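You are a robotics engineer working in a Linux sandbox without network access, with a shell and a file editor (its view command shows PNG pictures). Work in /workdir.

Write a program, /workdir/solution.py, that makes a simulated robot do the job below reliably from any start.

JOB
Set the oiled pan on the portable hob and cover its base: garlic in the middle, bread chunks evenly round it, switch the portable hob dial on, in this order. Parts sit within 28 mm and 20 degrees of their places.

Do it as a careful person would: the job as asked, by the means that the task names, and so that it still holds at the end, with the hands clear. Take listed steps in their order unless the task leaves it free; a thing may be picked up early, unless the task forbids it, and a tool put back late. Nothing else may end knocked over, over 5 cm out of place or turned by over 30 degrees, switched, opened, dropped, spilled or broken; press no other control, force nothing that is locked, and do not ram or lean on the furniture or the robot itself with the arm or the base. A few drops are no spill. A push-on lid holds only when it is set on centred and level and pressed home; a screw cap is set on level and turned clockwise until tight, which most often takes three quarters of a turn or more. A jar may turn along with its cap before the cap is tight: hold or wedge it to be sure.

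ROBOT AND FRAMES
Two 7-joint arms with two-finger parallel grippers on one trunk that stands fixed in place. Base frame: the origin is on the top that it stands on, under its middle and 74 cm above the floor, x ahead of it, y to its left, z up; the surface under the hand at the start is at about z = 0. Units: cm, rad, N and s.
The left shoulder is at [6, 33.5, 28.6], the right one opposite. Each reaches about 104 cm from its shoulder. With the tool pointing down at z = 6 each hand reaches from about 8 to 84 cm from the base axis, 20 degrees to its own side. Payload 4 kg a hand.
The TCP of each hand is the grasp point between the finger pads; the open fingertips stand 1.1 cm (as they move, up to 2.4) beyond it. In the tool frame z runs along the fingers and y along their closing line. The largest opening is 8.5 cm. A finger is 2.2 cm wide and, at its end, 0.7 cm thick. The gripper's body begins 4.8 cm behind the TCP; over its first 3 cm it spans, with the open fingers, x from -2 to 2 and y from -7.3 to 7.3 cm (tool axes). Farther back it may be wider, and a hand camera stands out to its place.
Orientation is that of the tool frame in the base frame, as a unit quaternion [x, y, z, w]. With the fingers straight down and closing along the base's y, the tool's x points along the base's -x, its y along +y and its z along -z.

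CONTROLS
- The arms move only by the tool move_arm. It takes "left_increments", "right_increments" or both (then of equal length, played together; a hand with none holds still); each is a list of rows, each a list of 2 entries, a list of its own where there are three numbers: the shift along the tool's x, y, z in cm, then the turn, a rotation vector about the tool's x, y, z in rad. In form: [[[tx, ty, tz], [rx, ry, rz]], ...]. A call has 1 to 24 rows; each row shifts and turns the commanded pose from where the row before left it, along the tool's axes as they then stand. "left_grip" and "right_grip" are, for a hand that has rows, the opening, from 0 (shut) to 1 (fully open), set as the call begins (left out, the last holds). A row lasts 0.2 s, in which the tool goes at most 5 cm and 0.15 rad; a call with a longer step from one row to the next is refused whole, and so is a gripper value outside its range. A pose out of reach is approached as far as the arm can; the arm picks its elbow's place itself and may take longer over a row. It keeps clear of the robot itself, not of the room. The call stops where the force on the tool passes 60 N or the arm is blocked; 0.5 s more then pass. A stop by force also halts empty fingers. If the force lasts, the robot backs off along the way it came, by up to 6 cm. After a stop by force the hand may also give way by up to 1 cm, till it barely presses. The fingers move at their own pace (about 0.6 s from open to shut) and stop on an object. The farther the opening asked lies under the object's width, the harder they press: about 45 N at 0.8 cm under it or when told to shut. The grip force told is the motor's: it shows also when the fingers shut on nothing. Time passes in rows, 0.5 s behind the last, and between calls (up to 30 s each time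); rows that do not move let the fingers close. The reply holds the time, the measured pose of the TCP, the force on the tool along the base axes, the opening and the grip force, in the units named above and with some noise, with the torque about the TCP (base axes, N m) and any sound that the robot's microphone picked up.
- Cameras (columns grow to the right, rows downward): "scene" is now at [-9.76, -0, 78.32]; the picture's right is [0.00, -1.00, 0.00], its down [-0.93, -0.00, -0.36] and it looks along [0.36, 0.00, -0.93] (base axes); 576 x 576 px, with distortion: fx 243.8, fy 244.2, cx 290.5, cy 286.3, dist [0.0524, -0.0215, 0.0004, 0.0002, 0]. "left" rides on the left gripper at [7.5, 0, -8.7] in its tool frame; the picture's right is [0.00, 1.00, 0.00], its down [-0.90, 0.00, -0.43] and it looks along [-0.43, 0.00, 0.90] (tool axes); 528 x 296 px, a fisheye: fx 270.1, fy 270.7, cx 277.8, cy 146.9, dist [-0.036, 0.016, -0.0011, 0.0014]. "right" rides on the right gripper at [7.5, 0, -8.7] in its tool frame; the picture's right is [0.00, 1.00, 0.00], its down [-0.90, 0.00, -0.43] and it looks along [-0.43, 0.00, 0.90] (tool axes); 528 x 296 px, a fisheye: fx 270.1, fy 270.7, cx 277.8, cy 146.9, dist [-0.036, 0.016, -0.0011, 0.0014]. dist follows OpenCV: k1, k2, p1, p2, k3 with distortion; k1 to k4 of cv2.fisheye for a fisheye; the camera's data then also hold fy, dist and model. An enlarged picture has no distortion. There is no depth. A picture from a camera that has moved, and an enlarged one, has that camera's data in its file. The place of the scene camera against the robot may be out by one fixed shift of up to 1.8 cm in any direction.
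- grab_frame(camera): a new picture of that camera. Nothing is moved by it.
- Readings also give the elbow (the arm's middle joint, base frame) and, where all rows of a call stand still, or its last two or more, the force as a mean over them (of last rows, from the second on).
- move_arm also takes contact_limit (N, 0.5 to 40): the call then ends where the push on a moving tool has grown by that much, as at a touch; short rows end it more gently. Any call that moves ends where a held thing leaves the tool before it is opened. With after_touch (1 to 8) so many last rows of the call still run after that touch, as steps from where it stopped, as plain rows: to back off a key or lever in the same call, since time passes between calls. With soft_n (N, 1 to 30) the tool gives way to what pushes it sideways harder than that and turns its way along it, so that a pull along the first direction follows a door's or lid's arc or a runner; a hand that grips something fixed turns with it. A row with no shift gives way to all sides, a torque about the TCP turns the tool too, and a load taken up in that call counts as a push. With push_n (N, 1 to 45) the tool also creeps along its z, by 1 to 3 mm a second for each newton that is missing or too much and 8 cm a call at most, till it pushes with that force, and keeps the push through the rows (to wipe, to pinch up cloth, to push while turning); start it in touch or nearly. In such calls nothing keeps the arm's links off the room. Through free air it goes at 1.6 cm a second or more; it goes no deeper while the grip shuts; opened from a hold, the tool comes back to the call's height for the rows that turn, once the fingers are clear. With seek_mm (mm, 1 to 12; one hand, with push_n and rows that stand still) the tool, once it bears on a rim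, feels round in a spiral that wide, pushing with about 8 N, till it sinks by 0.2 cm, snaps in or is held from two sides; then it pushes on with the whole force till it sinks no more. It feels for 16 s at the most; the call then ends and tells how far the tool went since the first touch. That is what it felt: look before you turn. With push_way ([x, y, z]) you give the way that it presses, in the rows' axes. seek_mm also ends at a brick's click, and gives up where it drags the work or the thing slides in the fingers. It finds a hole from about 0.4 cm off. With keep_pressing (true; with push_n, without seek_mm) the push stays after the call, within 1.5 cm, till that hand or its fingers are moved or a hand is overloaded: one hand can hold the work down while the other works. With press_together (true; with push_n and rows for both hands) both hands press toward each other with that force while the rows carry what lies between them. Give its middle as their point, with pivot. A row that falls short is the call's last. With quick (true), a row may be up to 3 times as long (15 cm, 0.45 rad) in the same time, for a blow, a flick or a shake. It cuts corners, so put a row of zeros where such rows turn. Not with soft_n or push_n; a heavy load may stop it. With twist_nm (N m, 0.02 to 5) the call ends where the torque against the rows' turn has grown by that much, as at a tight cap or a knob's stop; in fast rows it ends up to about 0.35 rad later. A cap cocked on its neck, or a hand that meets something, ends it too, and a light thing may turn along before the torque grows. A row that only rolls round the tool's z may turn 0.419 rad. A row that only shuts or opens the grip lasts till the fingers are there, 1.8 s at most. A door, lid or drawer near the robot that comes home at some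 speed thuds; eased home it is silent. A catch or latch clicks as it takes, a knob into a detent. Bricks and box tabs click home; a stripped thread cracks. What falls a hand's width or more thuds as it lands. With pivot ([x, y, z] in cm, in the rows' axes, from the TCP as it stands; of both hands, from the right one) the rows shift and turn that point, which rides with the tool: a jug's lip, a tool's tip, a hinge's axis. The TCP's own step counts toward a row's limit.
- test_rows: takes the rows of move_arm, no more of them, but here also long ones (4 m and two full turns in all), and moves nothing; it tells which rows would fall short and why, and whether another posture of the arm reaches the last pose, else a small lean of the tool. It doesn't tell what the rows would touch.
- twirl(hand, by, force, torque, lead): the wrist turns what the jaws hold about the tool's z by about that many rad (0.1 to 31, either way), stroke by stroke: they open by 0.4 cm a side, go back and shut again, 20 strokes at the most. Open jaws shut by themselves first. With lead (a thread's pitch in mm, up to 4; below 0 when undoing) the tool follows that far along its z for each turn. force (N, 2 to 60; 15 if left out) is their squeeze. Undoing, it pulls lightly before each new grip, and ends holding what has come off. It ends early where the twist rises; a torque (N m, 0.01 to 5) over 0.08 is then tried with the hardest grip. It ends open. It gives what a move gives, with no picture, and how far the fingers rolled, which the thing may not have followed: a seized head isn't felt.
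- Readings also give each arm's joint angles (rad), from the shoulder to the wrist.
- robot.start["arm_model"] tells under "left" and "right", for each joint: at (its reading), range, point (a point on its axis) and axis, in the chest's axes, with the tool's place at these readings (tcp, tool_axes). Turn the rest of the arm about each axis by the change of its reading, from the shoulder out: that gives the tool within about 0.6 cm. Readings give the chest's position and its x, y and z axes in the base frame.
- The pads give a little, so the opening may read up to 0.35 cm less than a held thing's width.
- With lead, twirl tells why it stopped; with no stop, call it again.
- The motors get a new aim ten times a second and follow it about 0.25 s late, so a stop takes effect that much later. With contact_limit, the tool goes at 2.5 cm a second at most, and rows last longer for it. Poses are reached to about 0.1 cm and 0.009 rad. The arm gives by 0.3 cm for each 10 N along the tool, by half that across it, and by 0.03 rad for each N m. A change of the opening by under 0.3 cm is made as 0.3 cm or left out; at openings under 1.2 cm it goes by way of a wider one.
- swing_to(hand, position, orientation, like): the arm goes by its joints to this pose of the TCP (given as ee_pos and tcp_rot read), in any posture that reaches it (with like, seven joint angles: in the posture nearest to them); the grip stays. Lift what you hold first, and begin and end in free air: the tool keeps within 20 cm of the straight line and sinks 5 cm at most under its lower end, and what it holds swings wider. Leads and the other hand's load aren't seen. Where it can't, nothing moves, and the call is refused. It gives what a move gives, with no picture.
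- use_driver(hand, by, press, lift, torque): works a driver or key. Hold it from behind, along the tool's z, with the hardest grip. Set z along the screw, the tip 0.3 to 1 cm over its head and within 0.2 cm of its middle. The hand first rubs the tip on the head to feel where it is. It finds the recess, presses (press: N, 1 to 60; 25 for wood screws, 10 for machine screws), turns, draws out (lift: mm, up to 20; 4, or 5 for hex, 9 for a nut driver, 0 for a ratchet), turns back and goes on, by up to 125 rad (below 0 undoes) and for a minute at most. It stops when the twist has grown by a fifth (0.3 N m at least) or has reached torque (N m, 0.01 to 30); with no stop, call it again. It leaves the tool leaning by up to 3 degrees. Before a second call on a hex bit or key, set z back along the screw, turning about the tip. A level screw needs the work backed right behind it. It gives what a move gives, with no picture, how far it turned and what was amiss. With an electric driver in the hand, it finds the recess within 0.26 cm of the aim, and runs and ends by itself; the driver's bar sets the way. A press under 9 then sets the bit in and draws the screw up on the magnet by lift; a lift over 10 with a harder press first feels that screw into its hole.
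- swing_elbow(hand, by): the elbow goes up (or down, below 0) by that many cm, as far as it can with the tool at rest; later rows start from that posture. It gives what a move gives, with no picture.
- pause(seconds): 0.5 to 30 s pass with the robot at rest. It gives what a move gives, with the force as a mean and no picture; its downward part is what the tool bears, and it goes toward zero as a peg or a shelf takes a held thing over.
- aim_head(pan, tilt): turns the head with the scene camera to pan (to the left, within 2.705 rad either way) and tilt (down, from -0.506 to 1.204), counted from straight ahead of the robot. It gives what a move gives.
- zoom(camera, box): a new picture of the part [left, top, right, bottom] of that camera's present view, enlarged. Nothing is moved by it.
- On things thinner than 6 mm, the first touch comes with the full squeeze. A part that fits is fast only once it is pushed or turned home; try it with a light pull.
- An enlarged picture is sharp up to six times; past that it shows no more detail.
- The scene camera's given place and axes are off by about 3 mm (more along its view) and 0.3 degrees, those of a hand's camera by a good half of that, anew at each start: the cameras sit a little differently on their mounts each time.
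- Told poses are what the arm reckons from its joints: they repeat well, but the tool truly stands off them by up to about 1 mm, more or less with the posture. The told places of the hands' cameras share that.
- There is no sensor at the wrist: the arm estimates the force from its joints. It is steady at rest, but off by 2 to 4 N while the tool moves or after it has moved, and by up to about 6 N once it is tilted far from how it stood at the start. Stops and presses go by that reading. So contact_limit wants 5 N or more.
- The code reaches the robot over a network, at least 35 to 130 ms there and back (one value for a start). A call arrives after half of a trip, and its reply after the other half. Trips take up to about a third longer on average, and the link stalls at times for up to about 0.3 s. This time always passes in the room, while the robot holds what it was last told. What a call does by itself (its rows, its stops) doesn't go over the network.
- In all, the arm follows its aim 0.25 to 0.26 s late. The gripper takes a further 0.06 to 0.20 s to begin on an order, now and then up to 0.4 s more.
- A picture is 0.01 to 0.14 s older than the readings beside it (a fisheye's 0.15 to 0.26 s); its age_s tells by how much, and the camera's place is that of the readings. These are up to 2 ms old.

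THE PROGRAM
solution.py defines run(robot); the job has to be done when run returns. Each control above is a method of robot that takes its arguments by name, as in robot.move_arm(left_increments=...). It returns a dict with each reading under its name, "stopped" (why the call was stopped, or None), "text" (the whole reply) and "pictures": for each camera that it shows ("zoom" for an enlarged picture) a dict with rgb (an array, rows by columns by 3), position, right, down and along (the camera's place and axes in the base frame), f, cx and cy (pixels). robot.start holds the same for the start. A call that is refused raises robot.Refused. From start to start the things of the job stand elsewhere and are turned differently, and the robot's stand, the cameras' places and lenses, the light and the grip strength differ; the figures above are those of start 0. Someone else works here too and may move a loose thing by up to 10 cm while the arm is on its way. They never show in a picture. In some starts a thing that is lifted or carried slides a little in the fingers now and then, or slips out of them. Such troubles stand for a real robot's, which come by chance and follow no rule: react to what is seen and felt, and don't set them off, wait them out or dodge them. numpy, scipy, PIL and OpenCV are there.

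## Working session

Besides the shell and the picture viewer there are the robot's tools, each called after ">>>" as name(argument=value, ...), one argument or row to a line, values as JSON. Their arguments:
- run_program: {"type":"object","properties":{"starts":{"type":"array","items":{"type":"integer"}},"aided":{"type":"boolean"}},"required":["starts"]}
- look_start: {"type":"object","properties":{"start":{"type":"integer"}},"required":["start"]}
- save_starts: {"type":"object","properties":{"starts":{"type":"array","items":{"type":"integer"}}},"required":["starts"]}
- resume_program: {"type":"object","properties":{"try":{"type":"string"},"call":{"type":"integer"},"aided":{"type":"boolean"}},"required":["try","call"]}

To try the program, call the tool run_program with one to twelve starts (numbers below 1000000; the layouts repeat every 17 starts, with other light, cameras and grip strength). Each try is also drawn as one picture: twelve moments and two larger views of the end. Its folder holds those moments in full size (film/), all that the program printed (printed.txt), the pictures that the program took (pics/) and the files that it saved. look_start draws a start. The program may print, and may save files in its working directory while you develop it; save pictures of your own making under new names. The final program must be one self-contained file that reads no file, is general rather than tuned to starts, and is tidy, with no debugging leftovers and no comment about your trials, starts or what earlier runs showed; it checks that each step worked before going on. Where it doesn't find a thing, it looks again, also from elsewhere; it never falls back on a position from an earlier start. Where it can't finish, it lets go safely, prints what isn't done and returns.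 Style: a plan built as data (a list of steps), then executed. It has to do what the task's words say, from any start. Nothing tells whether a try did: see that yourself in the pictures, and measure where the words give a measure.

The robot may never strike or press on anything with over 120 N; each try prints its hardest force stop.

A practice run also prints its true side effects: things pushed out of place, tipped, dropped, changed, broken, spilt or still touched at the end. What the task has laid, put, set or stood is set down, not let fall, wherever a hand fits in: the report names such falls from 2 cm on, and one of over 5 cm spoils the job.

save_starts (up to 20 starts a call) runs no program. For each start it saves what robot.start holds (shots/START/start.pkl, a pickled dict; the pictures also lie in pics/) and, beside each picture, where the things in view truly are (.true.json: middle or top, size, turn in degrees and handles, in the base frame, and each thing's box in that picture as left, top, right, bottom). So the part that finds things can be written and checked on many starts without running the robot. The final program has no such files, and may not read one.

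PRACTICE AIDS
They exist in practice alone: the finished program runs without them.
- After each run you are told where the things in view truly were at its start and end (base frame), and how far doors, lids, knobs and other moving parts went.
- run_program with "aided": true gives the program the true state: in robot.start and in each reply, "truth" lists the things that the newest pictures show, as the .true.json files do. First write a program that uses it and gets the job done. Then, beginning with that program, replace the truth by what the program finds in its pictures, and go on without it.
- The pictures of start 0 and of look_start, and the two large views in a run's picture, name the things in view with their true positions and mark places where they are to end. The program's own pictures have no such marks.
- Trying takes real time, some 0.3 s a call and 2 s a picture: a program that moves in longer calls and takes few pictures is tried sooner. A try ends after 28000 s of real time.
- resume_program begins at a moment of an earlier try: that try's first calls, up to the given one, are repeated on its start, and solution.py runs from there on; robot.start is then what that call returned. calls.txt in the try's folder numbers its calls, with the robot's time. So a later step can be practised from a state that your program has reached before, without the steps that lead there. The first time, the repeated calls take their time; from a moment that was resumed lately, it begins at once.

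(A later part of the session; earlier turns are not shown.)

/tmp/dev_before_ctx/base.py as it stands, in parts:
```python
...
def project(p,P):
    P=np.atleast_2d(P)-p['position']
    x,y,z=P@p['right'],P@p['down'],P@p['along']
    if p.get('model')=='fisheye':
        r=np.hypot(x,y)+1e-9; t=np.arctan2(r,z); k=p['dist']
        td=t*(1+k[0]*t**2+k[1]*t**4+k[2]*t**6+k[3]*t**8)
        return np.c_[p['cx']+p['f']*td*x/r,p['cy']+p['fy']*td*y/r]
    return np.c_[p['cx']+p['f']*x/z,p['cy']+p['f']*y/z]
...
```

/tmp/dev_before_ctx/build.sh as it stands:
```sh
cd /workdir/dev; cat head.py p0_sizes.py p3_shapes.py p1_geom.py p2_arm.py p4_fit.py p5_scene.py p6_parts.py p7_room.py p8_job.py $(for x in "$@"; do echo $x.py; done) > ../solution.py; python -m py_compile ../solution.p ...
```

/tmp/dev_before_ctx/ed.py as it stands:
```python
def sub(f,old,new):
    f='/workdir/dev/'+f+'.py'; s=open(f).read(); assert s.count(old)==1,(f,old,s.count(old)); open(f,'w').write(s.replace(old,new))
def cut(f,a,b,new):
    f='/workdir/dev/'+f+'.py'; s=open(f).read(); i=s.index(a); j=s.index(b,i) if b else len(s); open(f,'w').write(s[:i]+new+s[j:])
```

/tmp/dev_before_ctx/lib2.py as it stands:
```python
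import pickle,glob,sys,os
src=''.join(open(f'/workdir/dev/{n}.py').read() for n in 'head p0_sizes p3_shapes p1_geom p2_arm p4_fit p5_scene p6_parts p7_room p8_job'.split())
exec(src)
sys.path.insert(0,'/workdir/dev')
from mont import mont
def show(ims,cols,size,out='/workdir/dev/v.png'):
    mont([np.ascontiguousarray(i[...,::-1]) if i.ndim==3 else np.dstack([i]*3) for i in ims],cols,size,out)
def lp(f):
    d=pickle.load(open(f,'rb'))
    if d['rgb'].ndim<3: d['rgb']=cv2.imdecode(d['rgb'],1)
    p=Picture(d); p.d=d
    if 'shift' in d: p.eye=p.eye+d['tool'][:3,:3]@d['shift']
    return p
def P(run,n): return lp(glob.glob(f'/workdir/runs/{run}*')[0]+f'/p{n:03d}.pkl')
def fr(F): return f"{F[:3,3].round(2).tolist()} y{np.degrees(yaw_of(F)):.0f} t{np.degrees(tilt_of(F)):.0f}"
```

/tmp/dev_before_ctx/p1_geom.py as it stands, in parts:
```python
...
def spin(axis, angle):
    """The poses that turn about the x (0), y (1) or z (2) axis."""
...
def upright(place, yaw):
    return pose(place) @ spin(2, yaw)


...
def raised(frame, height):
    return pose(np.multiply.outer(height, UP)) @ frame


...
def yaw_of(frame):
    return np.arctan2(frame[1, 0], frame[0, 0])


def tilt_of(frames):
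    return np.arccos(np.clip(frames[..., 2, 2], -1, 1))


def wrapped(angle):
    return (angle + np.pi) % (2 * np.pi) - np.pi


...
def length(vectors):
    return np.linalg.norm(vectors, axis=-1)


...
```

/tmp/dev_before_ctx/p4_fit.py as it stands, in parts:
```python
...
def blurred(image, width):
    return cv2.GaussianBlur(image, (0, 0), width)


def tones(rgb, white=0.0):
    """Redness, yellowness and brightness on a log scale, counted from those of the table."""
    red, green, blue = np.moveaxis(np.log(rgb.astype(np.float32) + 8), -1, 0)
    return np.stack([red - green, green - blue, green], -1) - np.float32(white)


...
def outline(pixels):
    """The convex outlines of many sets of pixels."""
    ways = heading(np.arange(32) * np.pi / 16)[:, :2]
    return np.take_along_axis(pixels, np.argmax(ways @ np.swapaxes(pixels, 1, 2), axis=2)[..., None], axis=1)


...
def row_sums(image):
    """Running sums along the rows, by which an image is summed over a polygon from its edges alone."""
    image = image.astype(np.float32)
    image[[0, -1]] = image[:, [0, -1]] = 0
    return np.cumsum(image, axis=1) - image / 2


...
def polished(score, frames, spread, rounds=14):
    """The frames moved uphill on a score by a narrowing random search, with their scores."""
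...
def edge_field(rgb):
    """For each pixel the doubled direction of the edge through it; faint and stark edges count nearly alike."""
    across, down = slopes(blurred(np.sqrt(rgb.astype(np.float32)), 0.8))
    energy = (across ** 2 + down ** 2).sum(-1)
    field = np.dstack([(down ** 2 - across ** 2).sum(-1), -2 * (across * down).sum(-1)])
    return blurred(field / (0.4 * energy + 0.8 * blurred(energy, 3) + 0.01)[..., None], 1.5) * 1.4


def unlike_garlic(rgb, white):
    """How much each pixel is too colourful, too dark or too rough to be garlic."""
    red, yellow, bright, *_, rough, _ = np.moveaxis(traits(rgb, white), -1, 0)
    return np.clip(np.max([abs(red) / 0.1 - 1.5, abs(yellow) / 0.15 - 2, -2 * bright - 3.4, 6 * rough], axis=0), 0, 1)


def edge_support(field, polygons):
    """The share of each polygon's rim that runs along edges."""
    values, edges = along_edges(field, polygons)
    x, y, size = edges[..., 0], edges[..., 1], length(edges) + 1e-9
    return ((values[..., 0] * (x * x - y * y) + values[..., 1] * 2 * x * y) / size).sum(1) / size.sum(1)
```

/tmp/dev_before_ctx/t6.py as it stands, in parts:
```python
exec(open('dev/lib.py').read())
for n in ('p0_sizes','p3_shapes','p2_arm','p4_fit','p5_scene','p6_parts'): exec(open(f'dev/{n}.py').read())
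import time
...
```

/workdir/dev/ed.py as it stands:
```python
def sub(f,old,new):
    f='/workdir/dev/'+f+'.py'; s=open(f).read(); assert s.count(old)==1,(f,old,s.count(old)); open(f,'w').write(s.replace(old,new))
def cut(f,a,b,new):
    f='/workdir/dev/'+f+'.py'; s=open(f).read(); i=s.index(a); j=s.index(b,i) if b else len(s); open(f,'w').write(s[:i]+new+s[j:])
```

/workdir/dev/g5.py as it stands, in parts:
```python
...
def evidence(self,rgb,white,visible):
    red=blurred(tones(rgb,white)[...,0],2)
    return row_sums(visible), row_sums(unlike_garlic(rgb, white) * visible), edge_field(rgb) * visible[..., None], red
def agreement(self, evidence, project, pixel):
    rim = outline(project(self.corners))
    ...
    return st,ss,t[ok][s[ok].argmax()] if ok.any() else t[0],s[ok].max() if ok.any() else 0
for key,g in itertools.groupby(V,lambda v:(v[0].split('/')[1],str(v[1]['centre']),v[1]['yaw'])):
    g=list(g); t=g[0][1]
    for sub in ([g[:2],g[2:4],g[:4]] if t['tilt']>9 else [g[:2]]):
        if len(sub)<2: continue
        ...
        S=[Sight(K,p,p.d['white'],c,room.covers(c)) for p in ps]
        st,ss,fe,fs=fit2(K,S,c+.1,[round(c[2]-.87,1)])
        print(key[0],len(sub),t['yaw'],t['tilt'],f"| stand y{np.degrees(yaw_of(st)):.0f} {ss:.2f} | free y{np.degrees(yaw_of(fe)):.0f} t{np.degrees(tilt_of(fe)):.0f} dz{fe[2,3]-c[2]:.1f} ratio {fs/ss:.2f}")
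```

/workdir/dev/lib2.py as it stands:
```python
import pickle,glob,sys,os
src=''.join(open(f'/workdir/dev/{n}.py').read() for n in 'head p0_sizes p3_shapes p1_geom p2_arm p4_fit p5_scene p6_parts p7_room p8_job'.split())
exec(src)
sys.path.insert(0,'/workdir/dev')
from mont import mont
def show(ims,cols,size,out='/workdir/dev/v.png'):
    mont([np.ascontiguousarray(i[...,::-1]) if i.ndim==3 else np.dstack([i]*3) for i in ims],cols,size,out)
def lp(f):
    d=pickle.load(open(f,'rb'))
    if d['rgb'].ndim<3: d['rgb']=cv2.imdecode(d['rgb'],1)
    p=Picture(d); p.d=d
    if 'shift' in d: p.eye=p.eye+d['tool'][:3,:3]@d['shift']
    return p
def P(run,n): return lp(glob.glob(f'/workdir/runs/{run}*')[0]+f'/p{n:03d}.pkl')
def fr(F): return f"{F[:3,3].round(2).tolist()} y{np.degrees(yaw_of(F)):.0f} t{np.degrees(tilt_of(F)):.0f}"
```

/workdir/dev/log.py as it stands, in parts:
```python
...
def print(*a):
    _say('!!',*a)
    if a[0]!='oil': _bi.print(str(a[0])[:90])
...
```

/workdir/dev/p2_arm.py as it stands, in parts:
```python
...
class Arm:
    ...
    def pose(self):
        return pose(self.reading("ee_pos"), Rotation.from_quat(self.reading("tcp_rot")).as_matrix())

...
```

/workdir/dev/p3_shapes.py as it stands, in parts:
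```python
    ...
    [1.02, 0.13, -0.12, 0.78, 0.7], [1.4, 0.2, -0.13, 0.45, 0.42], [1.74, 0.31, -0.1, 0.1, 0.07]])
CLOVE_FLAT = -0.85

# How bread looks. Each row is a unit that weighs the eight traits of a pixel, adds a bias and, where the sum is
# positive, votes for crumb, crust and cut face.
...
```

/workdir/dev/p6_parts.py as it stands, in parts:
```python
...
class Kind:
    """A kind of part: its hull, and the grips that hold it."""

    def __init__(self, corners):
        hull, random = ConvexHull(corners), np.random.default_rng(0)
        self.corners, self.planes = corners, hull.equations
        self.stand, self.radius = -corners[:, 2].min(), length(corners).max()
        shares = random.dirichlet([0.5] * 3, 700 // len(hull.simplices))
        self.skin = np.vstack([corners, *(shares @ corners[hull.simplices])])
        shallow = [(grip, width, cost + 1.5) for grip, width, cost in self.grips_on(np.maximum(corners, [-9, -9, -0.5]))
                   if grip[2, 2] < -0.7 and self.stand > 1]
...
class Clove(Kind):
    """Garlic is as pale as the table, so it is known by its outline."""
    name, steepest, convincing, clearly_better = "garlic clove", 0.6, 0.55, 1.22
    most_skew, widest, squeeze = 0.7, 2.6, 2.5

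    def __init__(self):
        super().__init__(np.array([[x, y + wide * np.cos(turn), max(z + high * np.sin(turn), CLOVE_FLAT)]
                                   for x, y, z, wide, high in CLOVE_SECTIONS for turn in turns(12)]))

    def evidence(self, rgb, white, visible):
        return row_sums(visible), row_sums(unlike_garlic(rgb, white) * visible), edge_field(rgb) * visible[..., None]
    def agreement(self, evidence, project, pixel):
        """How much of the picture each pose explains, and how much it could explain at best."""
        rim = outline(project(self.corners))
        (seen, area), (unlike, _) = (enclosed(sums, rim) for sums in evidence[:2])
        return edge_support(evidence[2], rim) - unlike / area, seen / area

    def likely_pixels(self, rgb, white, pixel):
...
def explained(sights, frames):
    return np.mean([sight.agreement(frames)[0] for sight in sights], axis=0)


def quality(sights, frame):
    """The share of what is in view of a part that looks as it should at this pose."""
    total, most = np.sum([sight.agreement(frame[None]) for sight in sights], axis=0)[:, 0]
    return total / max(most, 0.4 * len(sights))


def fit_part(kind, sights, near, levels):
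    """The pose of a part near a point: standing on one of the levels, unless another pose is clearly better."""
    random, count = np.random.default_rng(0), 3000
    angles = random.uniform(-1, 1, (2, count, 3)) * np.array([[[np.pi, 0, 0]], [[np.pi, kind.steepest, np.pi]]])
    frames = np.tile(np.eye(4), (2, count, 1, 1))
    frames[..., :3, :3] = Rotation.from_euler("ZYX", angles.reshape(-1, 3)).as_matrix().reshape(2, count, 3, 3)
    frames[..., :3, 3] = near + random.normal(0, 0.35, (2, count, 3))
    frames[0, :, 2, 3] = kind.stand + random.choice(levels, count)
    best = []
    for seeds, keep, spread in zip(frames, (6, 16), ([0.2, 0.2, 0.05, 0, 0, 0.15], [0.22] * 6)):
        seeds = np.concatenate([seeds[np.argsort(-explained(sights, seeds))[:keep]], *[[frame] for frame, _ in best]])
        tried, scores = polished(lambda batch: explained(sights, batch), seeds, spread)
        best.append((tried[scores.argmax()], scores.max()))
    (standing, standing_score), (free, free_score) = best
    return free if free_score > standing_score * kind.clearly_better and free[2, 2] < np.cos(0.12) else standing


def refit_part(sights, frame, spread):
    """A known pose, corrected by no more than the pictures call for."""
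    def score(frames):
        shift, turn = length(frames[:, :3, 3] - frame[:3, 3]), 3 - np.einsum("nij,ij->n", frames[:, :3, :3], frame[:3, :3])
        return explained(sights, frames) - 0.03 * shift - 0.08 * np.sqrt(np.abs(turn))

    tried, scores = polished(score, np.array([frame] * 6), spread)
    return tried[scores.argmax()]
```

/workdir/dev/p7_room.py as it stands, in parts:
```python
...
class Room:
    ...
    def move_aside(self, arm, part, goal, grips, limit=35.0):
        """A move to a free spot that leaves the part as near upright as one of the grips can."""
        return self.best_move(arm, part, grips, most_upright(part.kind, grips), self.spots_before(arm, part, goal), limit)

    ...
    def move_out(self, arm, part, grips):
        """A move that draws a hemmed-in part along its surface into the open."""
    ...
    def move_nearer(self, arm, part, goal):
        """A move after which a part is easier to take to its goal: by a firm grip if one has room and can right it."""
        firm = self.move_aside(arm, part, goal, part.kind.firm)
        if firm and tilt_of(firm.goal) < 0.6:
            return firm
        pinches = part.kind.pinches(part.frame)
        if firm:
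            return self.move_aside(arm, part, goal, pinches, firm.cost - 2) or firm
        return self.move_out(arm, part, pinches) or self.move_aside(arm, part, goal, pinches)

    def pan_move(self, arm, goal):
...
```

```bash
cd /workdir; python - <<'E'
exec(open('dev/ed.py').read())
f='p6_parts'
sub('p3_shapes','CLOVE_FLAT = -0.85\n','CLOVE_FLAT = -0.85\nCLOVE_ROOT_AND_MIDDLE = np.array([[-1.5, 0.25, -0.15], [0, 0, -0.1]])\n')
sub(f,'''    """A kind of part: its hull, and the grips that hold it."""
''','''    """A kind of part: its hull, the turns at which it commonly rests, and the grips that hold it."""
    rests = [np.eye(4)]
''')
sub(f,'''    """Garlic is as pale as the table, so it is known by its outline."""
''','''    """Garlic is as pale as the table, so it is known by its outline and by the brown stain on its root."""
    rests = [np.eye(4), spin(1, 0.2) @ spin(0, 2.67)]
''')
sub(f,'''        return row_sums(visible), row_sums(unlike_garlic(rgb, white) * visible), edge_field(rgb) * visible[..., None]
''','''        return (row_sums(visible), row_sums(unlike_garlic(rgb, white) * visible), edge_field(rgb) * visible[..., None],
                blurred(tones(rgb, white)[..., 0], 2))
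''')
sub(f,'''        return edge_support(evidence[2], rim) - unlike / area, seen / area
''','''        root, middle = cv2.remap(evidence[3], project(CLOVE_ROOT_AND_MIDDLE).astype(np.float32), None, cv2.INTER_LINEAR).T
        stain = np.interp(root - middle, [0.03, 0.12, 0.3, 0.4], [0, 0.15, 0.15, 0])
        return edge_support(evidence[2], rim) + stain - unlike / area, seen / area
''')
cut(f,'def fit_part(','def refit_part','''def fit_part(kind, sights, near, levels):
    """The pose of a part near a point: at rest on one of the levels, unless another pose is clearly better."""
    def best_of(seeds, keep, spread):
        seeds = seeds[np.argsort(-explained(sights, seeds))[:keep]]
        tried, scores = polished(lambda frames: explained(sights, frames), seeds, spread)
        return tried[scores.argmax()], scores.max()

    random, count = np.random.default_rng(0), 3000
    places = near + random.normal(0, 0.35, (count, 3))
    angles = random.uniform(-1, 1, (count, 3)) * (np.pi, kind.steepest, np.pi)
    level = raised(upright(places * [1, 1, 0], angles[:, 0]), kind.stand + random.choice(levels, count))
    resting, resting_score = max((best_of(level @ rest, 6, [0.2, 0.2, 0.05, 0, 0, 0.15]) for rest in kind.rests), key=lambda fit: fit[1])
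    free, free_score = best_of(np.array([resting, *pose(places, Rotation.from_euler("ZYX", angles).as_matrix())]), 17, [0.22] * 6)
    return free if free_score > resting_score * kind.clearly_better and tilt_of(free) > 0.12 else resting


''')
s=open('dev/g5.py').read()
s=s[:s.index('W=float')]+s[s.index('for key,g in'):s.index('        st,ss,fe')].replace("[g[:2],g[2:4],g[:4]] if t['tilt']>9 else [g[:2]]","[g[:1],g[:2],g[1:3],g[2:4],g[:4]]")+'''        F=fit_part(K,S,c+.1,[round(c[2]-.87,1)]); e=np.degrees(wrapped(yaw_of(F)-np.radians(t['yaw'])))
        out.append((abs(e),length(F[:3,3]-c),quality(S,F)))
        if abs(e)>7 or abs(np.degrees(tilt_of(F))-t['tilt'])>5 or out[-1][1]>.4: print(key[0],len(sub),t['centre'],t['yaw'],t['tilt'],fr(F),round(quality(S,F),2))
print(len(out),np.percentile(out,[5,50,90],axis=0).round(2))
'''
s=s.replace("for key,g in","out=[]\nfor key,g in")
open('dev/g5.py','w').write(s)
E
time python dev/g5.py; cat dev/t6.py | cut -c1-200
```

```text
63 [[0.06 0.05 0.93]
 [0.75 0.12 1.07]
 [3.03 0.23 1.29]]
exec(open('dev/lib.py').read())
for n in ('p0_sizes','p3_shapes','p2_arm','p4_fit','p5_scene','p6_parts'): exec(open(f'dev/{n}.py').read())
import time
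t0=time.time(); K={'bread chunk':Chunk(),'garlic clove':Clove()}; print([len(k.grips) for k in K.values()],time.time()-t0)
M,_,items=pickle.load(open('dev/state3.pkl','rb')); sh={s:np.mean([it['shift'] for it in items if it['s']==s],0) for s in range(17)}
rs=np.random.RandomState(0)
for name,kind in K.items():
    E=[]
    for s,i,t,fs in zooms(name):
        near=t['centre']+rs.normal(0,.3,3); H=hob_of(s); cover=H+lattice(np.linspace(-17.5,12.5,7),np.linspace(-13,13,7)).reshape(-1,3)+5.2*UP; S=[]
        for f in (fs[:2] if t['tilt']<60 else fs[-3:]):
            p=pic(f); p.middle=p.middle+sh[s]*p.focal[0]/25; S.append(Sight(kind,p,white(s),near,[cover]))
        t0=time.time(); O=fit_part(kind,S,near,[0,1.6]); q=quality(S,O)
        e=[length(O[:3,3]-t['centre']),np.degrees(abs(wrapped(yaw_of(O)-np.radians(t['yaw'])))),abs(np.degrees(np.arccos(min(1,O[2,2])))-t['tilt']),q,time.time()-t0]; E.append(e)
        if e[0]>.35 or e[1]>6 or e[2]>6 or q<kind.convincing+.1: print(s,i,len(S),t['tilt'],np.round(e,2))
    print(name,len(E),np.percentile(E,[5,50,95],axis=0).round(2))
real	1m34.457s
user	1m31.035s
sys	0m4.267s
```

```bash
cd /workdir; python - <<'E'
exec(open('dev/ed.py').read())
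sub('p7_room','''        return self.move_out(arm, part, pinches) or self.move_aside(arm, part, goal, pinches)
''','''        would_topple = 0.15 < tilt_of(part.frame) < 1.1
        return (would_topple and self.move_aside(arm, part, goal, pinches, 7.5)
                or self.move_out(arm, part, pinches) or self.move_aside(arm, part, goal, pinches))
''')
E
sh dev/build.sh log; (OMP_NUM_THREADS=1 python dev/sim.py 0 > /tmp/s3.txt 2>&1 &  OMP_NUM_THREADS=1 python dev/sim.py 3 > /tmp/s8.txt 2>&1; wait); cat /tmp/s3.txt /tmp/s8.txt | cut -c1-500
```

```text
1690 ../solution.py
0: cpu 82 t 560 | pan side 45 | DRAG[ 1. -4.]([ 44 -16] t0>0 c2.5 w3.0 s1,1) | 3.2/w2.6/s0,0 | 2.1 | 1.8 | 1.6 | 1.6 | 2.3 | ASIDE([ 13 -19] t0>0 c6.3 w3.7 s45,45) | 2.3 | ASIDE([ 16 -27] t0>8 c7.6 w4.1 s33,25) | 2.4 | ASIDE([ 27 -12] t45>8 c3.6 w4.4 s10,29) | 2.3 | OK
3: cpu 57 t 548 | pan side 105 | DRAG[-7.  0.]([23 -1] t151>151 c2.0 w3.4 s7,7) | ASIDE([16 -1] t151>80 c14.2 w3.4 s8,63) | ASIDE([ 39 -45] t80>0 c3.4 w3.4 s26,54) | 1.5 | 2.6 | 2.7 | 2.0 | 2.1 | 2.3 | 2.3 | 2.3 | 2.3 | OK
```

>>> run_program(
  starts=[20,24,26,29,19],
  aided=true,
)

```text
start 20: the program ran to its end; ended at 920 s after 476 calls; force stops 0; side effects: none; picture: runs/034_start20/film.png
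truly, at the start (base frame, cm): oiled pan middle [34.5, 46.7, 3.3], turned -133.0 degrees; garlic clove middle [23.1, -1.2, 0.8], turned 176.0 degrees; bread chunk middle [39.8, -30.7, 1.5], turned -115.0 degrees; bread chunk middle [24.1, -22.1, 3.1], turned 164.0 degrees; bread chunk middle [35.3, -7.5, 3.1], turned -6.0 degrees; bread chunk middle [49.7, -8.0, 2.0], turned 6.0 degrees; bread chunk middle [34.9, -22.7, 3.1], turned -4.0 degrees; bread chunk middle [19.1, -9.7, 1.5], turned -107.0 degrees; bread chunk middle [42.8, -14.9, 3.1], turned 91.0 degrees; bread chunk middle [32.1, -29.5, 1.5], turned -66.0 degrees; portable hob dial middle [23.8, 6.9, 6.3], turned to 0.0 degrees (shut 0.0, open 90.0); leaflet middle [62.4, -16.6, 13.3], turned -90.0 degrees; bread board middle [35.0, -15.1, 0.8], turned -90.0 degrees
truly, at the end (base frame, cm): oiled pan middle [35.3, 19.0, 8.5], turned -148.0 degrees; garlic clove middle [3.9, 9.3, 0.9], turned -158.0 degrees; bread chunk middle [39.8, -30.7, 1.5], turned -115.0 degrees; bread chunk middle [24.1, -22.1, 3.1], turned 164.0 degrees; bread chunk middle [35.3, -7.5, 3.1], turned -6.0 degrees; bread chunk middle [49.7, -8.0, 2.0], turned 6.0 degrees; bread chunk middle [34.9, -22.7, 3.1], turned -4.0 degrees; bread chunk middle [19.1, -9.7, 1.5], turned -107.0 degrees; bread chunk middle [42.8, -14.9, 3.1], turned 91.0 degrees; bread chunk middle [32.1, -29.5, 1.5], turned -66.0 degrees; portable hob dial middle [23.8, 6.9, 6.3], turned to 0.0 degrees (shut 0.0, open 90.0); bread board middle [35.0, -15.1, 0.8], turned -90.0 degrees
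truly, parts that move: portable hob dial turns from 0 (shut) to 90 (open) degrees: 0 at the start, 0 to 0 on the way, 0 at the end
   
lay a garlic clove in place 0: the right arm ended 8.9 cm and 0.01 rad short (stopped in r
   
lay a garlic clove in place 0: the right arm ended 9.0 cm and 0.01 rad short (stopped in r
   
lay a garlic clove in place 0: the garlic clove has slipped
   
lay a garlic clove in place 0: the fingers cannot get at a garlic clove
   
lay a garlic clove in place 0: the fingers cannot get at a garlic clove
   
lay a garlic clove in place 0: the fingers cannot get at a garlic clove
   
lay a garlic clove in place 0: the fingers cannot get at a garlic clove
   
lay a garlic clove in place 0: the fingers cannot get at a garlic clove
   
lay a garlic clove in place 0: the fingers cannot get at a garlic clove
Not done:

start 24: the program ran to its end; ended at 879 s after 401 calls; force stops 0; side effects: none; picture: runs/034_start24/film.png
truly, at the start (base frame, cm): oiled pan middle [36.1, 42.5, 3.3], turned -120.0 degrees; garlic clove middle [46.5, -7.2, 2.5], turned 12.0 degrees; bread chunk middle [22.0, -34.4, 1.5], turned -118.0 degrees; bread chunk middle [33.6, -29.6, 3.1], turned 4.0 degrees; bread chunk middle [32.0, -37.4, 1.5], turned -154.0 degrees; bread chunk middle [19.6, -6.8, 1.5], turned -172.0 degrees; bread chunk middle [18.8, -26.3, 1.5], turned -64.0 degrees; bread chunk middle [42.6, -36.2, 1.5], turned -168.0 degrees; bread chunk middle [43.5, -18.9, 3.1], turned 94.0 degrees; bread chunk middle [47.4, -26.6, 3.1], turned 108.0 degrees; portable hob dial middle [23.8, 1.9, 6.3], turned to 0.0 degrees (shut 0.0, open 90.0); leaflet middle [62.4, -21.6, 13.3], turned -90.0 degrees; bread board middle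 [35.7, -19.5, 0.8], turned -87.0 degrees
truly, at the end (base frame, cm): oiled pan middle [36.0, 14.2, 8.5], turned -151.0 degrees; garlic clove middle [39.6, -5.9, 1.0], turned -171.0 degrees; bread chunk middle [22.0, -34.4, 1.5], turned -118.0 degrees; bread chunk middle [33.6, -29.6, 3.1], turned 4.0 degrees; bread chunk middle [32.0, -37.4, 1.5], turned -154.0 degrees; bread chunk middle [19.6, -6.8, 1.5], turned -172.0 degrees; bread chunk middle [18.8, -26.3, 1.5], turned -64.0 degrees; bread chunk middle [42.6, -36.2, 1.5], turned -168.0 degrees; bread chunk middle [43.5, -18.9, 3.1], turned 94.0 degrees; bread chunk middle [47.4, -26.6, 3.1], turned 108.0 degrees; portable hob dial middle [23.8, 1.9, 6.3], turned to 0.0 degrees (shut 0.0, open 90.0); bread board middle [35.7, -19.5, 0.8], turned -87.0 degrees
truly, parts that move: portable hob dial turns from 0 (shut) to 90 (open) degrees: 0 at the start, 0 to 0 on the way, 0 at the end
   
lay a garlic clove in place 0: the fingers found no garlic clove
   
lay a garlic clove in place 0: the garlic clove has slipped
   
lay a garlic clove in place 0: the fingers cannot get at a garlic clove
   
lay a garlic clove in place 0: the fingers cannot get at a garlic clove
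   
lay a garlic clove in place 0: the fingers cannot get at a garlic clove
   
lay a garlic clove in place 0: the fingers cannot get at a garlic clove
   
lay a garlic clove in place 0: the fingers cannot get at a garlic clove
   
lay a garlic clove in place 0: the fingers cannot get at a garlic clove
   
lay a garlic clove in place 0: the fingers cannot get at a garlic clove
Not done:

start 26: the program ran to its end; ended at 268 s after 132 calls; force stops 0; side effects: none; picture: runs/034_start26/film.png
truly, at the start (base frame, cm): oiled pan middle [32.4, 30.7, 3.3], turned 64.0 degrees; garlic clove middle [49.2, -31.1, 0.9], turned -118.0 degrees; bread chunk middle [35.2, -27.7, 3.1], turned 90.0 degrees; bread chunk middle [21.9, -8.6, 1.5], turned -80.0 degrees; bread chunk middle [36.5, -12.6, 3.1], turned -8.0 degrees; bread chunk middle [23.0, -33.8, 1.5], turned -26.0 degrees; bread chunk middle [18.4, -22.5, 1.5], turned -40.0 degrees; bread chunk middle [27.8, -26.5, 3.1], turned 89.0 degrees; bread chunk middle [42.0, -37.1, 1.5], turned -65.0 degrees; bread chunk middle [42.8, -24.3, 3.1], turned -55.0 degrees; portable hob dial middle [23.8, 1.9, 6.3], turned to 0.0 degrees (shut 0.0, open 90.0); leaflet middle [62.4, -21.6, 13.3], turned -90.0 degrees; bread board middle [36.0, -20.2, 0.8], turned -92.0 degrees
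truly, at the end (base frame, cm): oiled pan middle [40.7, 14.7, 8.5], turned 167.0 degrees; garlic clove middle [49.2, -31.1, 0.9], turned -118.0 degrees; bread chunk middle [35.2, -27.7, 3.1], turned 90.0 degrees; bread chunk middle [21.9, -8.6, 1.5], turned -80.0 degrees; bread chunk middle [36.5, -12.6, 3.1], turned -8.0 degrees; bread chunk middle [23.0, -33.8, 1.5], turned -26.0 degrees; bread chunk middle [18.4, -22.5, 1.5], turned -40.0 degrees; bread chunk middle [27.8, -26.5, 3.1], turned 89.0 degrees; bread chunk middle [42.0, -37.1, 1.5], turned -65.0 degrees; bread chunk middle [42.8, -24.3, 3.1], turned -55.0 degrees; portable hob dial middle [23.8, 1.9, 6.3], turned to 0.0 degrees (shut 0.0, open 90.0); bread board middle [36.0, -20.2, 0.8], turned -92.0 degrees
truly, parts that move: portable hob dial turns from 0 (shut) to 90 (open) degrees: 0 at the start, 0 to 0 on the way, 0 at the end
   
set the pan on the hob: no grip on the pan's rim can take it to the hob
set the pan on the hob: no grip on the pan's rim can take it to the hob
set the pan on the hob: no grip on the pan's rim can take it to the hob
set the pan on the hob: no grip on the pan's rim can take it to the hob
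set the pan on the hob: no grip on the pan's rim can take it to the hob
set the pan on the hob: no grip on the pan's rim can take it to the hob
set the pan on the hob: no grip on the pan's rim can take it to the hob
set the pan on the hob: no grip on the pan's rim can take it to the hob
set the pan on the hob: no grip on the pan's rim can take it to the hob
Not done:

start 29: the program ran to its end; ended at 1102 s after 587 calls; force stops 0; side effects: none; picture: runs/034_start29/film.png
truly, at the start (base frame, cm): oiled pan middle [40.8, 47.8, 3.3], turned 31.0 degrees; garlic clove middle [42.7, -21.5, 2.5], turned 31.0 degrees; bread chunk middle [30.0, -30.0, 1.5], turned -147.0 degrees; bread chunk middle [44.8, -30.1, 1.5], turned 85.0 degrees; bread chunk middle [36.9, -8.0, 3.1], turned -6.0 degrees; bread chunk middle [18.6, -2.1, 1.5], turned -64.0 degrees; bread chunk middle [18.2, -16.3, 1.5], turned 172.0 degrees; bread chunk middle [48.4, -2.4, 2.5], turned 161.0 degrees; bread chunk middle [44.3, -15.5, 3.1], turned 90.0 degrees; bread chunk middle [28.6, -21.3, 3.1], turned 86.0 degrees; portable hob dial middle [23.8, 6.9, 6.3], turned to 0.0 degrees (shut 0.0, open 90.0); leaflet middle [62.4, -16.6, 13.3], turned -90.0 degrees; bread board middle [36.5, -15.6, 0.8], turned -91.0 degrees
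truly, at the end (base frame, cm): oiled pan middle [35.3, 19.4, 8.5], turned -150.0 degrees; garlic clove middle [38.5, 13.8, 6.6], turned -90.0 degrees; bread chunk middle [34.1, 18.6, 7.2], turned 135.0 degrees; bread chunk middle [43.0, 9.4, 7.2], turned -44.0 degrees; bread chunk middle [43.2, 18.6, 7.2], turned 45.0 degrees; bread chunk middle [43.6, 13.9, 7.2], turned -5.0 degrees; bread chunk middle [38.7, 19.5, 7.2], turned 93.0 degrees; bread chunk middle [33.9, 10.0, 7.2], turned -131.0 degrees; bread chunk middle [38.3, 8.5, 7.2], turned -90.0 degrees; bread chunk middle [33.1, 14.1, 7.2], turned -179.0 degrees; portable hob dial middle [23.8, 6.9, 6.3], turned to 90.0 degrees (shut 0.0, open 90.0); bread board middle [36.5, -15.6, 0.8], turned -91.0 degrees
truly, parts that move: portable hob dial turns from 0 (shut) to 90 (open) degrees: 0 at the start, 0 to 90 on the way, 90 at the end
   
lay a bread chunk in place 4: the right arm ended 14.7 cm and 1.75 rad short (stopped in r
   
lay a bread chunk in place 6: the right arm ended 27.3 cm and 0.42 rad short (stopped in r
   
   
Done: the pan is on the hob with its base covered, and the hob is on.

start 19: the program ran to its end; ended at 745 s after 382 calls; force stops 0; side effects: none; picture: runs/034_start19/film.png
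truly, at the start (base frame, cm): oiled pan middle [32.2, 36.4, 3.3], turned -73.0 degrees; garlic clove middle [33.0, -24.1, 2.5], turned -78.0 degrees; bread chunk middle [23.8, -24.9, 3.1], turned 137.0 degrees; bread chunk middle [22.1, -32.8, 2.3], turned -168.0 degrees; bread chunk middle [35.2, -15.0, 3.1], turned -3.0 degrees; bread chunk middle [44.2, -36.6, 1.5], turned 25.0 degrees; bread chunk middle [35.6, -30.2, 3.1], turned -1.0 degrees; bread chunk middle [42.2, -7.8, 2.1], turned -45.0 degrees; bread chunk middle [18.0, -11.6, 1.5], turned 170.0 degrees; bread chunk middle [26.5, -14.7, 3.1], turned 2.0 degrees; portable hob dial middle [23.8, 1.9, 6.3], turned to 0.0 degrees (shut 0.0, open 90.0); leaflet middle [61.9, -19.5, 13.3], turned -89.0 degrees; bread board middle [35.3, -22.6, 0.8], turned -87.0 degrees
truly, at the end (base frame, cm): oiled pan middle [36.1, 13.5, 8.5], turned -153.0 degrees; garlic clove middle [39.2, 7.8, 6.6], turned -95.0 degrees; bread chunk middle [39.9, 13.4, 7.2], turned 88.0 degrees; bread chunk middle [34.3, 3.7, 7.2], turned -134.0 degrees; bread chunk middle [35.3, 12.6, 7.2], turned 136.0 degrees; bread chunk middle [44.7, 7.2, 7.2], turned -2.0 degrees; bread chunk middle [44.3, 11.5, 7.2], turned 45.0 degrees; bread chunk middle [43.2, 3.0, 7.2], turned -46.0 degrees; bread chunk middle [38.7, 2.1, 7.2], turned -93.0 degrees; bread chunk middle [33.8, 8.2, 7.2], turned 172.0 degrees; portable hob dial middle [23.8, 1.9, 6.3], turned to 90.0 degrees (shut 0.0, open 90.0); bread board middle [35.3, -22.6, 0.8], turned -87.0 degrees
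truly, parts that move: portable hob dial turns from 0 (shut) to 90 (open) degrees: 0 at the start, 0 to 90 on the way, 90 at the end
   
   
Done: the pan is on the hob with its base covered, and the hob is on.
```

```bash
cd /workdir; for s in 20 24; do echo == $s; cut -c1-200 runs/034_start$s/log.txt | grep -vE '!!     |survey|measure_pan|look_at' | head -24; done; echo == 26;  cut -c1-200 runs/034_start26/log.txt | grep -vE '!!     |look_at' | head -9
```

```text
== 20
[128] lower_pan [38.88, 13.53, 5.2] y120 t0 
[169] examine [23.04, -1.08, 0.91] y177 t151 q0.95 p24 TRUE [23.1, -1.2, 0.8] y176.0 t151 
[189] glance True [23.0, -1.1, 0.91] y176 t151 q1.13 p25 TRUE [23.1, -1.2, 0.8] y176.0 t151 
[201] STOP row 3 (right hand): the held thing left the tool
[214] pick cost 3.9 w3.36 gap 0.7 slant 8 3.30>3.29/0.0 2.75>3.08/7.7 DRAG goal [13.04, -1.08, 0.91] y177 t151 call 93 
[215] STOP row 4 (right hand): the held thing left the tool
[215] !! lay a garlic clove in place 0: the right arm ended 8.9 cm and 0.01 rad short (stopped in row 4 (right hand): the held thing left the tool; the commanded pose is now the measured one)
[216] holds True F0.0 [21.94, -1.0, 0.8] y177 t151 TRUE [22.0, -1.3, 0.9] y-175.0 t139 
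[285] examine [23.03, -1.19, 0.88] y-169 t151 q1.01 p44 TRUE [23.1, -1.2, 0.8] y-168.0 t151 
[301] glance True [22.97, -1.19, 0.88] y-169 t151 q1.10 p45 TRUE [23.1, -1.2, 0.8] y-168.0 t151 
[321] STOP row 3 (right hand): the held thing left the tool
[342] pick cost 6.0 w3.35 gap 0.7 slant 5 2.90>2.97/0.1 2.35>2.48/2.7 DRAG goal [13.03, -1.19, 0.88] y-169 t151 call 177 
[343] STOP row 4 (right hand): the held thing left the tool
[343] !! lay a garlic clove in place 0: the right arm ended 9.0 cm and 0.01 rad short (stopped in row 4 (right hand): the held thing left the tool; the commanded pose is now the measured one)
[344] holds True F0.7 [22.05, -1.2, 0.98] y-169 t150 TRUE [21.9, -1.8, 0.8] y-135.0 t151 
[410] examine [22.8, -1.65, 0.89] y-132 t151 q1.05 p63 TRUE [22.8, -1.7, 0.8] y-132.0 t151 
[426] glance True [22.79, -1.63, 0.89] y-132 t151 q0.98 p64 TRUE [22.8, -1.7, 0.8] y-132.0 t151 
[440] pick cost 7.8 w2.57 gap 0.7 slant 15 2.74>2.76/0.0 2.19>2.31/3.7 DRAG goal [15.8, -1.65, 0.89] y-132 t151 call 234 
[464] examine [15.91, -1.43, 0.91] y-132 t165 q1.14 p68 TRUE [15.9, -1.4, 0.8] y-134.0 t159 
[483] glance True [16.01, -1.38, 0.91] y-133 t165 q1.03 p69 TRUE [15.9, -1.4, 0.8] y-134.0 t159 
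[501] STOP row 8 (right hand): the held thing left the tool
[501] pick cost 14.8 w3.31 gap 0.7 slant 5 3.55>3.57/0.1 3.00>3.18/6.1 goal [39.5, -45.0, 1.11] y161 t104 call 265 
[509] holds False F0.0 [39.51, -44.98, 6.16] y161 t104 TRUE [3.9, 9.3, 0.9] y-158.0 t0 
[509] !! lay a garlic clove in place 0: the garlic clove has slipped
== 24
[117] lower_pan [38.77, 8.49, 5.2] y120 t0 
[141] examine [46.55, -7.1, 2.41] y10 t0 q1.03 p22 TRUE [46.5, -7.2, 2.5] y12.0 t0 
[162] glance True [46.54, -7.15, 2.41] y11 t0 q0.91 p23 TRUE [46.5, -7.2, 2.5] y12.0 t0 
[187] !! lay a garlic clove in place 0: the fingers found no garlic clove
[240] examine [40.57, -13.2, 2.55] y12 t0 q1.24 p39 TRUE [40.5, -13.3, 2.5] y11.0 t0 
[248] glance True [40.61, -13.26, 2.55] y11 t0 q1.08 p40 TRUE [40.5, -13.3, 2.5] y11.0 t0 
[262] STOP row 8 (right hand): the held thing left the tool
[262] pick cost 1.3 w2.26 gap 0.7 slant 0 2.58>2.56/0.0 2.03>2.21/5.3 goal [39.13, 8.77, 6.55] y-92 t0 call 128 
[268] holds False F0.0 [39.14, 8.75, 11.7] y-92 t0 TRUE [39.6, -5.9, 1.0] y-171.0 t91 
[268] !! lay a garlic clove in place 0: the garlic clove has slipped
[268] holds False F0.0 [39.14, 8.75, 11.7] y-92 t0 TRUE [39.6, -5.9, 1.0] y-171.0 t91 
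[348] examine [39.64, -5.85, 1.06] y-172 t85 q0.91 p60 TRUE [39.6, -5.9, 1.0] y-171.0 t91 
[348] !! lay a garlic clove in place 0: the fingers cannot get at a garlic clove
[415] examine [39.68, -5.87, 1.2] y179 t75 q0.79 p78 TRUE [39.6, -5.9, 1.0] y-171.0 t91 
[415] !! lay a garlic clove in place 0: the fingers cannot get at a garlic clove
[510] examine [39.66, -5.87, 1.11] y-173 t82 q0.90 p96 TRUE [39.6, -5.9, 1.0] y-171.0 t91 
[510] !! lay a garlic clove in place 0: the fingers cannot get at a garlic clove
[608] examine [39.65, -5.9, 1.12] y-173 t88 q0.90 p114 TRUE [39.6, -5.9, 1.0] y-171.0 t91 
[608] !! lay a garlic clove in place 0: the fingers cannot get at a garlic clove
[678] examine [39.67, -5.92, 1.27] y180 t72 q0.79 p132 TRUE [39.6, -5.9, 1.0] y-171.0 t91 
[678] !! lay a garlic clove in place 0: the fingers cannot get at a garlic clove
[782] examine [39.67, -5.86, 1.12] y-175 t82 q0.90 p150 TRUE [39.6, -5.9, 1.0] y-171.0 t91 
[782] !! lay a garlic clove in place 0: the fingers cannot get at a garlic clove
[847] examine [39.68, -5.94, 1.19] y-178 t80 q0.78 p168 TRUE [39.6, -5.9, 1.0] y-171.0 t91 
== 26
[58] survey (20s) shift [-0.23 -0.06 -0.04] hob [38.8, 8.52, 5.2] y0 t0 board [36.15, -20.0, 1.6] y-2 t0 leaflet [52.8, -19.75, 0.0] y0 t27 call 30
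[91] measure_pan [26.76, 33.83, 0.0] y-26 t0 TRUE [32.4, 30.7, 3.3] y64.0 t0 
[120] lower_pan [38.75, 8.52, 5.2] y76 t1 
[135] measure_pan [39.28, 8.95, 0.0] y82 t0 TRUE [40.7, 14.7, 8.5] y167.0 t0 
[135] !! set the pan on the hob: no grip on the pan's rim can take it to the hob
[150] measure_pan [39.28, 9.01, 0.0] y82 t0 TRUE [40.7, 14.7, 8.5] y167.0 t0 
[150] !! set the pan on the hob: no grip on the pan's rim can take it to the hob
[166] measure_pan [39.28, 9.11, 0.0] y82 t0 TRUE [40.7, 14.7, 8.5] y167.0 t0 
[166] !! set the pan on the hob: no grip on the pan's rim can take it to the hob
```

```bash
cd /workdir; grep -h -A1 DRAG runs/025_start{0,13}/log.txt | cut -c1-170; echo; grep -B1 -A2 -E 'STOP' runs/034_start29/log.txt | cut -c1-170; grep -A1 '!!     ' runs/034_start29/log.txt | grep '!!    ' | cut -c1-330; cat dev/t9.py; sed -n 1,60p dev/sim.py | cut -c1-200
```

```text
[645] pick cost 1.0 w4.22 gap 0.7 slant 27 4.47>4.51/0.0 3.92>3.97/1.1 DRAG goal [10.38, -14.16, 1.41] y83 t0 call 308 
[674] examine [10.59, -14.27, 1.4] y81 t0 q0.94 p61 TRUE [10.5, -14.4, 1.5] y79.0 t0 
--
[763] pick cost 2.7 w4.36 gap 0.7 slant 10 4.53>4.56/0.1 3.98>3.99/0.8 DRAG goal [9.52, -11.79, 2.3] y-177 t42 call 367 
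[792] examine [10.11, -12.06, 1.45] y163 t97 q0.89 p72 TRUE [9.9, -12.1, 1.5] y163.0 t101 
--
[167] pick cost 0.8 w3.38 gap 0.7 slant 15 4.78>4.8/0.0 3.23>3.46/5.5 DRAG goal [11.42, -12.23, 0.9] y-72 t0 call 70 
[184] examine [11.43, -12.19, 0.9] y-70 t0 q1.16 p25 TRUE [11.5, -12.2, 0.9] y-71.0 t0 

[210] glance True [18.58, -2.02, 1.6] y-64 t0 q0.93 p27 TRUE [18.6, -2.1, 1.5] y-64.0 t0 
[223] STOP row 3 (right hand): the held thing left the tool
[227] pick cost 1.5 w4.23 gap 0.7 slant 0 4.40>4.36/0.1 3.85>3.92/0.6 goal [43.61, 14.02, 7.2] y-0 t0 call 100 
[234] holds True F0.6 [43.6, 14.01, 12.28] y-0 t0 TRUE [43.5, 13.9, 12.1] y-5.0 t0 
--
[368] glance True [44.2, -15.46, 3.2] y91 t0 q0.93 p39 TRUE [44.3, -15.5, 3.1] y90.0 t0 
[383] STOP row 3 (right hand): the held thing left the tool
[389] pick cost 1.5 w4.23 gap 0.7 slant 0 4.32>4.32/0.0 3.77>3.76/2.4 goal [38.56, 8.97, 7.2] y-90 t0 call 191 
[392] STOP row 12 (right hand): the held thing left the tool
[392] !! lay a bread chunk in place 4: the right arm ended 14.7 cm and 1.75 rad short (stopped in row 12 (right hand): the held thing left the tool; the commanded pose is
[394] holds True F2.2 [44.06, -4.48, 12.51] y169 t0 TRUE [44.0, -4.3, 12.4] y165.0 t0 
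--
[564] pick cost 2.3 w3.67 gap 0.7 slant 0 3.99>3.96/0.0 3.44>3.36/2.2 goal [34.11, 18.55, 7.2] y135 t0 call 294 
[568] STOP row 14 (right hand): the held thing left the tool
[568] !! lay a bread chunk in place 6: the right arm ended 27.3 cm and 0.42 rad short (stopped in row 14 (right hand): the held thing left the tool; the commanded pose is
[568] holds False F0.1 [48.06, -4.9, 14.1] y111 t1 TRUE [49.1, -2.0, 2.1] y157.0 t42 
--
[840] glance True [50.67, -6.88, 1.36] y85 t164 q0.93 p100 TRUE [50.6, -6.9, 1.2] y88.0 t165 
[854] STOP row 3 (right hand): the held thing left the tool
[860] pick cost 1.9 w4.28 gap 0.7 slant 8 4.44>4.48/0.1 3.89>3.92/0.9 DRAG goal [50.58, -20.86, 1.36] y87 t164 call 455 
[893] examine [50.55, -20.72, 1.47] y91 t166 q0.89 p104 TRUE [50.5, -20.8, 1.2] y90.0 t165 
--
[962] glance True [37.82, -16.4, 3.56] y-9 t85 q0.87 p110 TRUE [37.9, -16.4, 3.5] y-9.0 t87 
[980] STOP row 3 (right hand): the held thing left the tool
[984] pick cost 4.9 w4.26 gap 0.7 slant 42 4.35>4.36/0.1 3.80>3.88/0.6 goal [38.0, -16.5, 3.79] y-19 t24 call 517 
[991] holds True F0.6 [37.95, -16.5, 8.92] y-19 t24 TRUE [37.9, -16.4, 8.9] y-19.0 t25 
[60] !!     g[42.6, -21.5, 2.6]y31 | b[28.4, -21.2, 3.3]y84 | b[30.1, -29.9, 1.6]y-147 | b[36.9, -7.8, 3.2]y-14 | b[48.4, -2.5, 2.5]y160 t40 | b[44.2, -15.5, 3.2]y91 | b[18.2, -16.2, 1.6]y174 | b[18.5, -1.9, 1.5]y-67 | b[44.7, -30.1, 1.6]y84
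[442] !!     g[38.4, 13.9, 6.6]y-90 | b[44.3, -15.4, 3.2]y91 | b[48.4, -2.5, 2.5]y160 t40 | b[38.6, 19.6, 7.2]y86 | b[30.1, -29.9, 1.6]y-147 | b[36.9, -7.8, 3.2]y-14 | b[43.5, 13.9, 7.2]y-0 | b[33.2, 14.1, 7.3]y-175 | b[44.7, -30.1, 1.6]y84
[600] !!     g[38.4, 13.9, 6.6]y-90 | b[43.5, 13.9, 7.2]y-0 | b[43.0, 18.6, 7.2]y41 | b[38.6, 19.6, 7.2]y86 | b[38.2, 8.7, 7.3]y-87 | b[33.2, 14.1, 7.3]y-175 | b[30.1, -29.9, 1.6]y-147 | b[50.7, -7.1, 1.8]y83 t148 | b[48.9, -2.2, 2.5]y135 t40
[1064] !!     g[38.4, 13.9, 6.6]y-90 | b[43.6, 14.1, 7.2]y-12 | b[34.1, 18.6, 7.2]y136 | b[33.2, 14.1, 7.3]y-175 | b[38.6, 19.6, 7.2]y86 | b[43.0, 18.6, 7.2]y41 | b[33.8, 9.9, 7.2]y-130 | b[38.2, 8.7, 7.3]y-87 | b[42.8, 9.5, 7.3]y-43
__name__='x'
exec(open('/workdir/dev/sim.py').read()); from builtins import print as pr
def setup(s):
    world(s); c=Cook(Fake(s)); c.get_ready(); r=c.room; r.hob,r.board,r.leaflet=W['hob'],W['board'],W['leaflet']; r.parts=[Part(p.kind,p.frame) for p in W['parts']]; c.park(c.right); return c,r
"""Offline planning test: ideal robot, perception from truth.  python dev/sim.py [-v] [-jSEED] starts"""
exec(open('/workdir/dev/lib2.py').read())
import time,traceback
RUN={int(d.split('start')[1]):d for d in glob.glob('/workdir/runs/01[12]_start*')}
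truth=lambda s:pickle.load(open(RUN[s]+'/truth.pkl','rb'))
TL={(it['s'],it['i']):it['O'] for it in pickle.load(open('/workdir/dev/state3.pkl','rb'))[2] if it['O'][2,2]<.99}
W={}; OUT=[]
_kinds={Clove:Clove(),Chunk:Chunk()}; _Cl,_Ch=Clove,Chunk
Clove=lambda:_kinds[_Cl]; Chunk=lambda:_kinds[_Ch]
class Fake:
    class Refused(Exception): pass
    def __init__(s,n):
        s.start=pickle.load(open(f'/workdir/shots/{n}/start.pkl','rb')); s.state=dict(s.start); s.arms={a:Arm(s,a) for a in('left','right')}; s.t=0; s.n=0
        s.pose={a:s.arms[a].pose for a in s.arms}; s.ready=set()
    def out(s):
        for a,T in s.pose.items():
            A=s.arms[a]; s.state[a+'_ee_pos']=T[:3,3].tolist(); s.state[a+'_tcp_rot']=Rotation.from_matrix(T[:3,:3]).as_quat().tolist(); q=A.angles(T)
            s.state[a+'_elbow']=(pose(A.shoulder)@spin(2,q[0])@spin(1,q[1])@pose(A.upper*UP))[:3,3].tolist(); s.state[a+'_joint angles']=[0]*7
        s.state['stopped']=None; s.n+=1; return dict(s.state)
    def move_arm(s,**k):
        for a in s.arms:
            for sh,tu in k.get(a+'_increments',[]):
                if length(np.array(sh))>5 or length(np.array(tu))>.15: raise s.Refused(f'row too long {sh} {tu}')
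                s.pose[a]=s.pose[a]@pose(sh,Rotation.from_rotvec(tu).as_matrix()); s.t+=.2
                q=s.arms[a].angles(s.pose[a]); L=s.arms[a].limits
                if a in s.ready and (abs(q)>L).any(): OUT.append(f'LIMIT {a} {q.round(2)}')
            if a+'_grip' in k:
                w=k[a+'_grip']*8.5; s.state[a+'_width']=max(w,.35); s.state[a+'_grasp_force']=4 if w<W.get('w',0) else 0
        s.t+=.5; return s.out()
    def swing_to(s,hand,position,orientation,like): s.pose[hand]=pose(position,Rotation.from_quat(orientation).as_matrix()); s.ready.add(hand); return s.out()
    def grab_frame(s,camera):
        C=s.pose[camera]@s.arms[camera].mount; s.t+=.1; W['pics']=W.get('pics',0)+1
        return {'pictures':dict.fromkeys((camera,'zoom'),dict(s.start['pictures'][camera],position=C[:3,3],right=C[:3,0],down=C[:3,1],along=C[:3,2]))}
    def zoom(s,camera,box): return s.grab_frame(camera)
def noisy(F,p=.08,a=.03): return pose([*W['rng'].normal(0,p,2),0])@F@spin(2,W['rng'].normal(0,a))
table_tone=lambda v:np.zeros(3)+v[0].eye*0
find_hob=lambda v:W['hob']; find_board=lambda v,w:W['board']; find_leaflet=lambda v:W['leaflet']
find_dial=lambda p,n:upright(n,W['dial'])
find_oil=lambda v,w,n,r:(raised(W['pan'],PAN_FLOOR),1)
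find_pan=lambda v,w,n,r:noisy(W['pan'],.1,.02) if length(W['pan'][:2,3]-n[:2])<5 else None
def near(p): return min(W['parts'],key=lambda q:length((q.frame-p.frame)[:3,3]))
Cook.parts_in=lambda c,t,k,n:[(Part(k,noisy(p.frame)),1.3) for p in W['parts'] if p.kind is k]
def _ex(c,part):
    pics=[]
    for _ in range(4 if tilt_of(part.frame)>.1 else 2):
        c.travel(c.right,c.room.next_view(c.right,part,CLOSE_UP,pics)); pics.append(c.right.look())
    part.frame=noisy(near(part).frame)
Cook.examine=_ex
def _gl(c,p): p.frame=noisy(near(p).frame); return True
Cook.glance=_gl
Cook.holds=lambda c:True
_pick,_put,_low,_sw=Cook.pick,Cook.put,Cook.lower_pan,Cook.switch_on
def pick(c,m):
    W['w']=m.width; W['held']=near(m.part); sl=lambda T:f'{np.degrees(np.pi-tilt_of(T@m.grip)):.0f}'
    d=c.room.in_pan(m.goal[:3,3]); OUT.append((f'{m.cost:.1f}' if m.cost<3 else f'{m.cost:.1f}/w{m.width:.1f}/s{sl(m.part.frame)},{sl(m.goal)}') if d and m.lifted else f'{"ASIDE" if m.lifted else "DRA
    _pick(c,m)
def put(c,goal):
    p=W['held']; _put(c,goal); W['w']=0
    p.frame=noisy(goal if tilt_of(goal)>.75 else upright(goal[:3,3]*[1,1,0]+(c.room.levels_at(goal[:3,3])[0]+p.kind.stand)*UP,yaw_of(goal)),.12,.05)
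def low(c,g): OUT.append(f'pan side {np.degrees(np.arctan2(g[1,3],g[0,3])):.0f}'); _low(c,g); W['pan']=noisy(c.room.pan,.2,.02)
```

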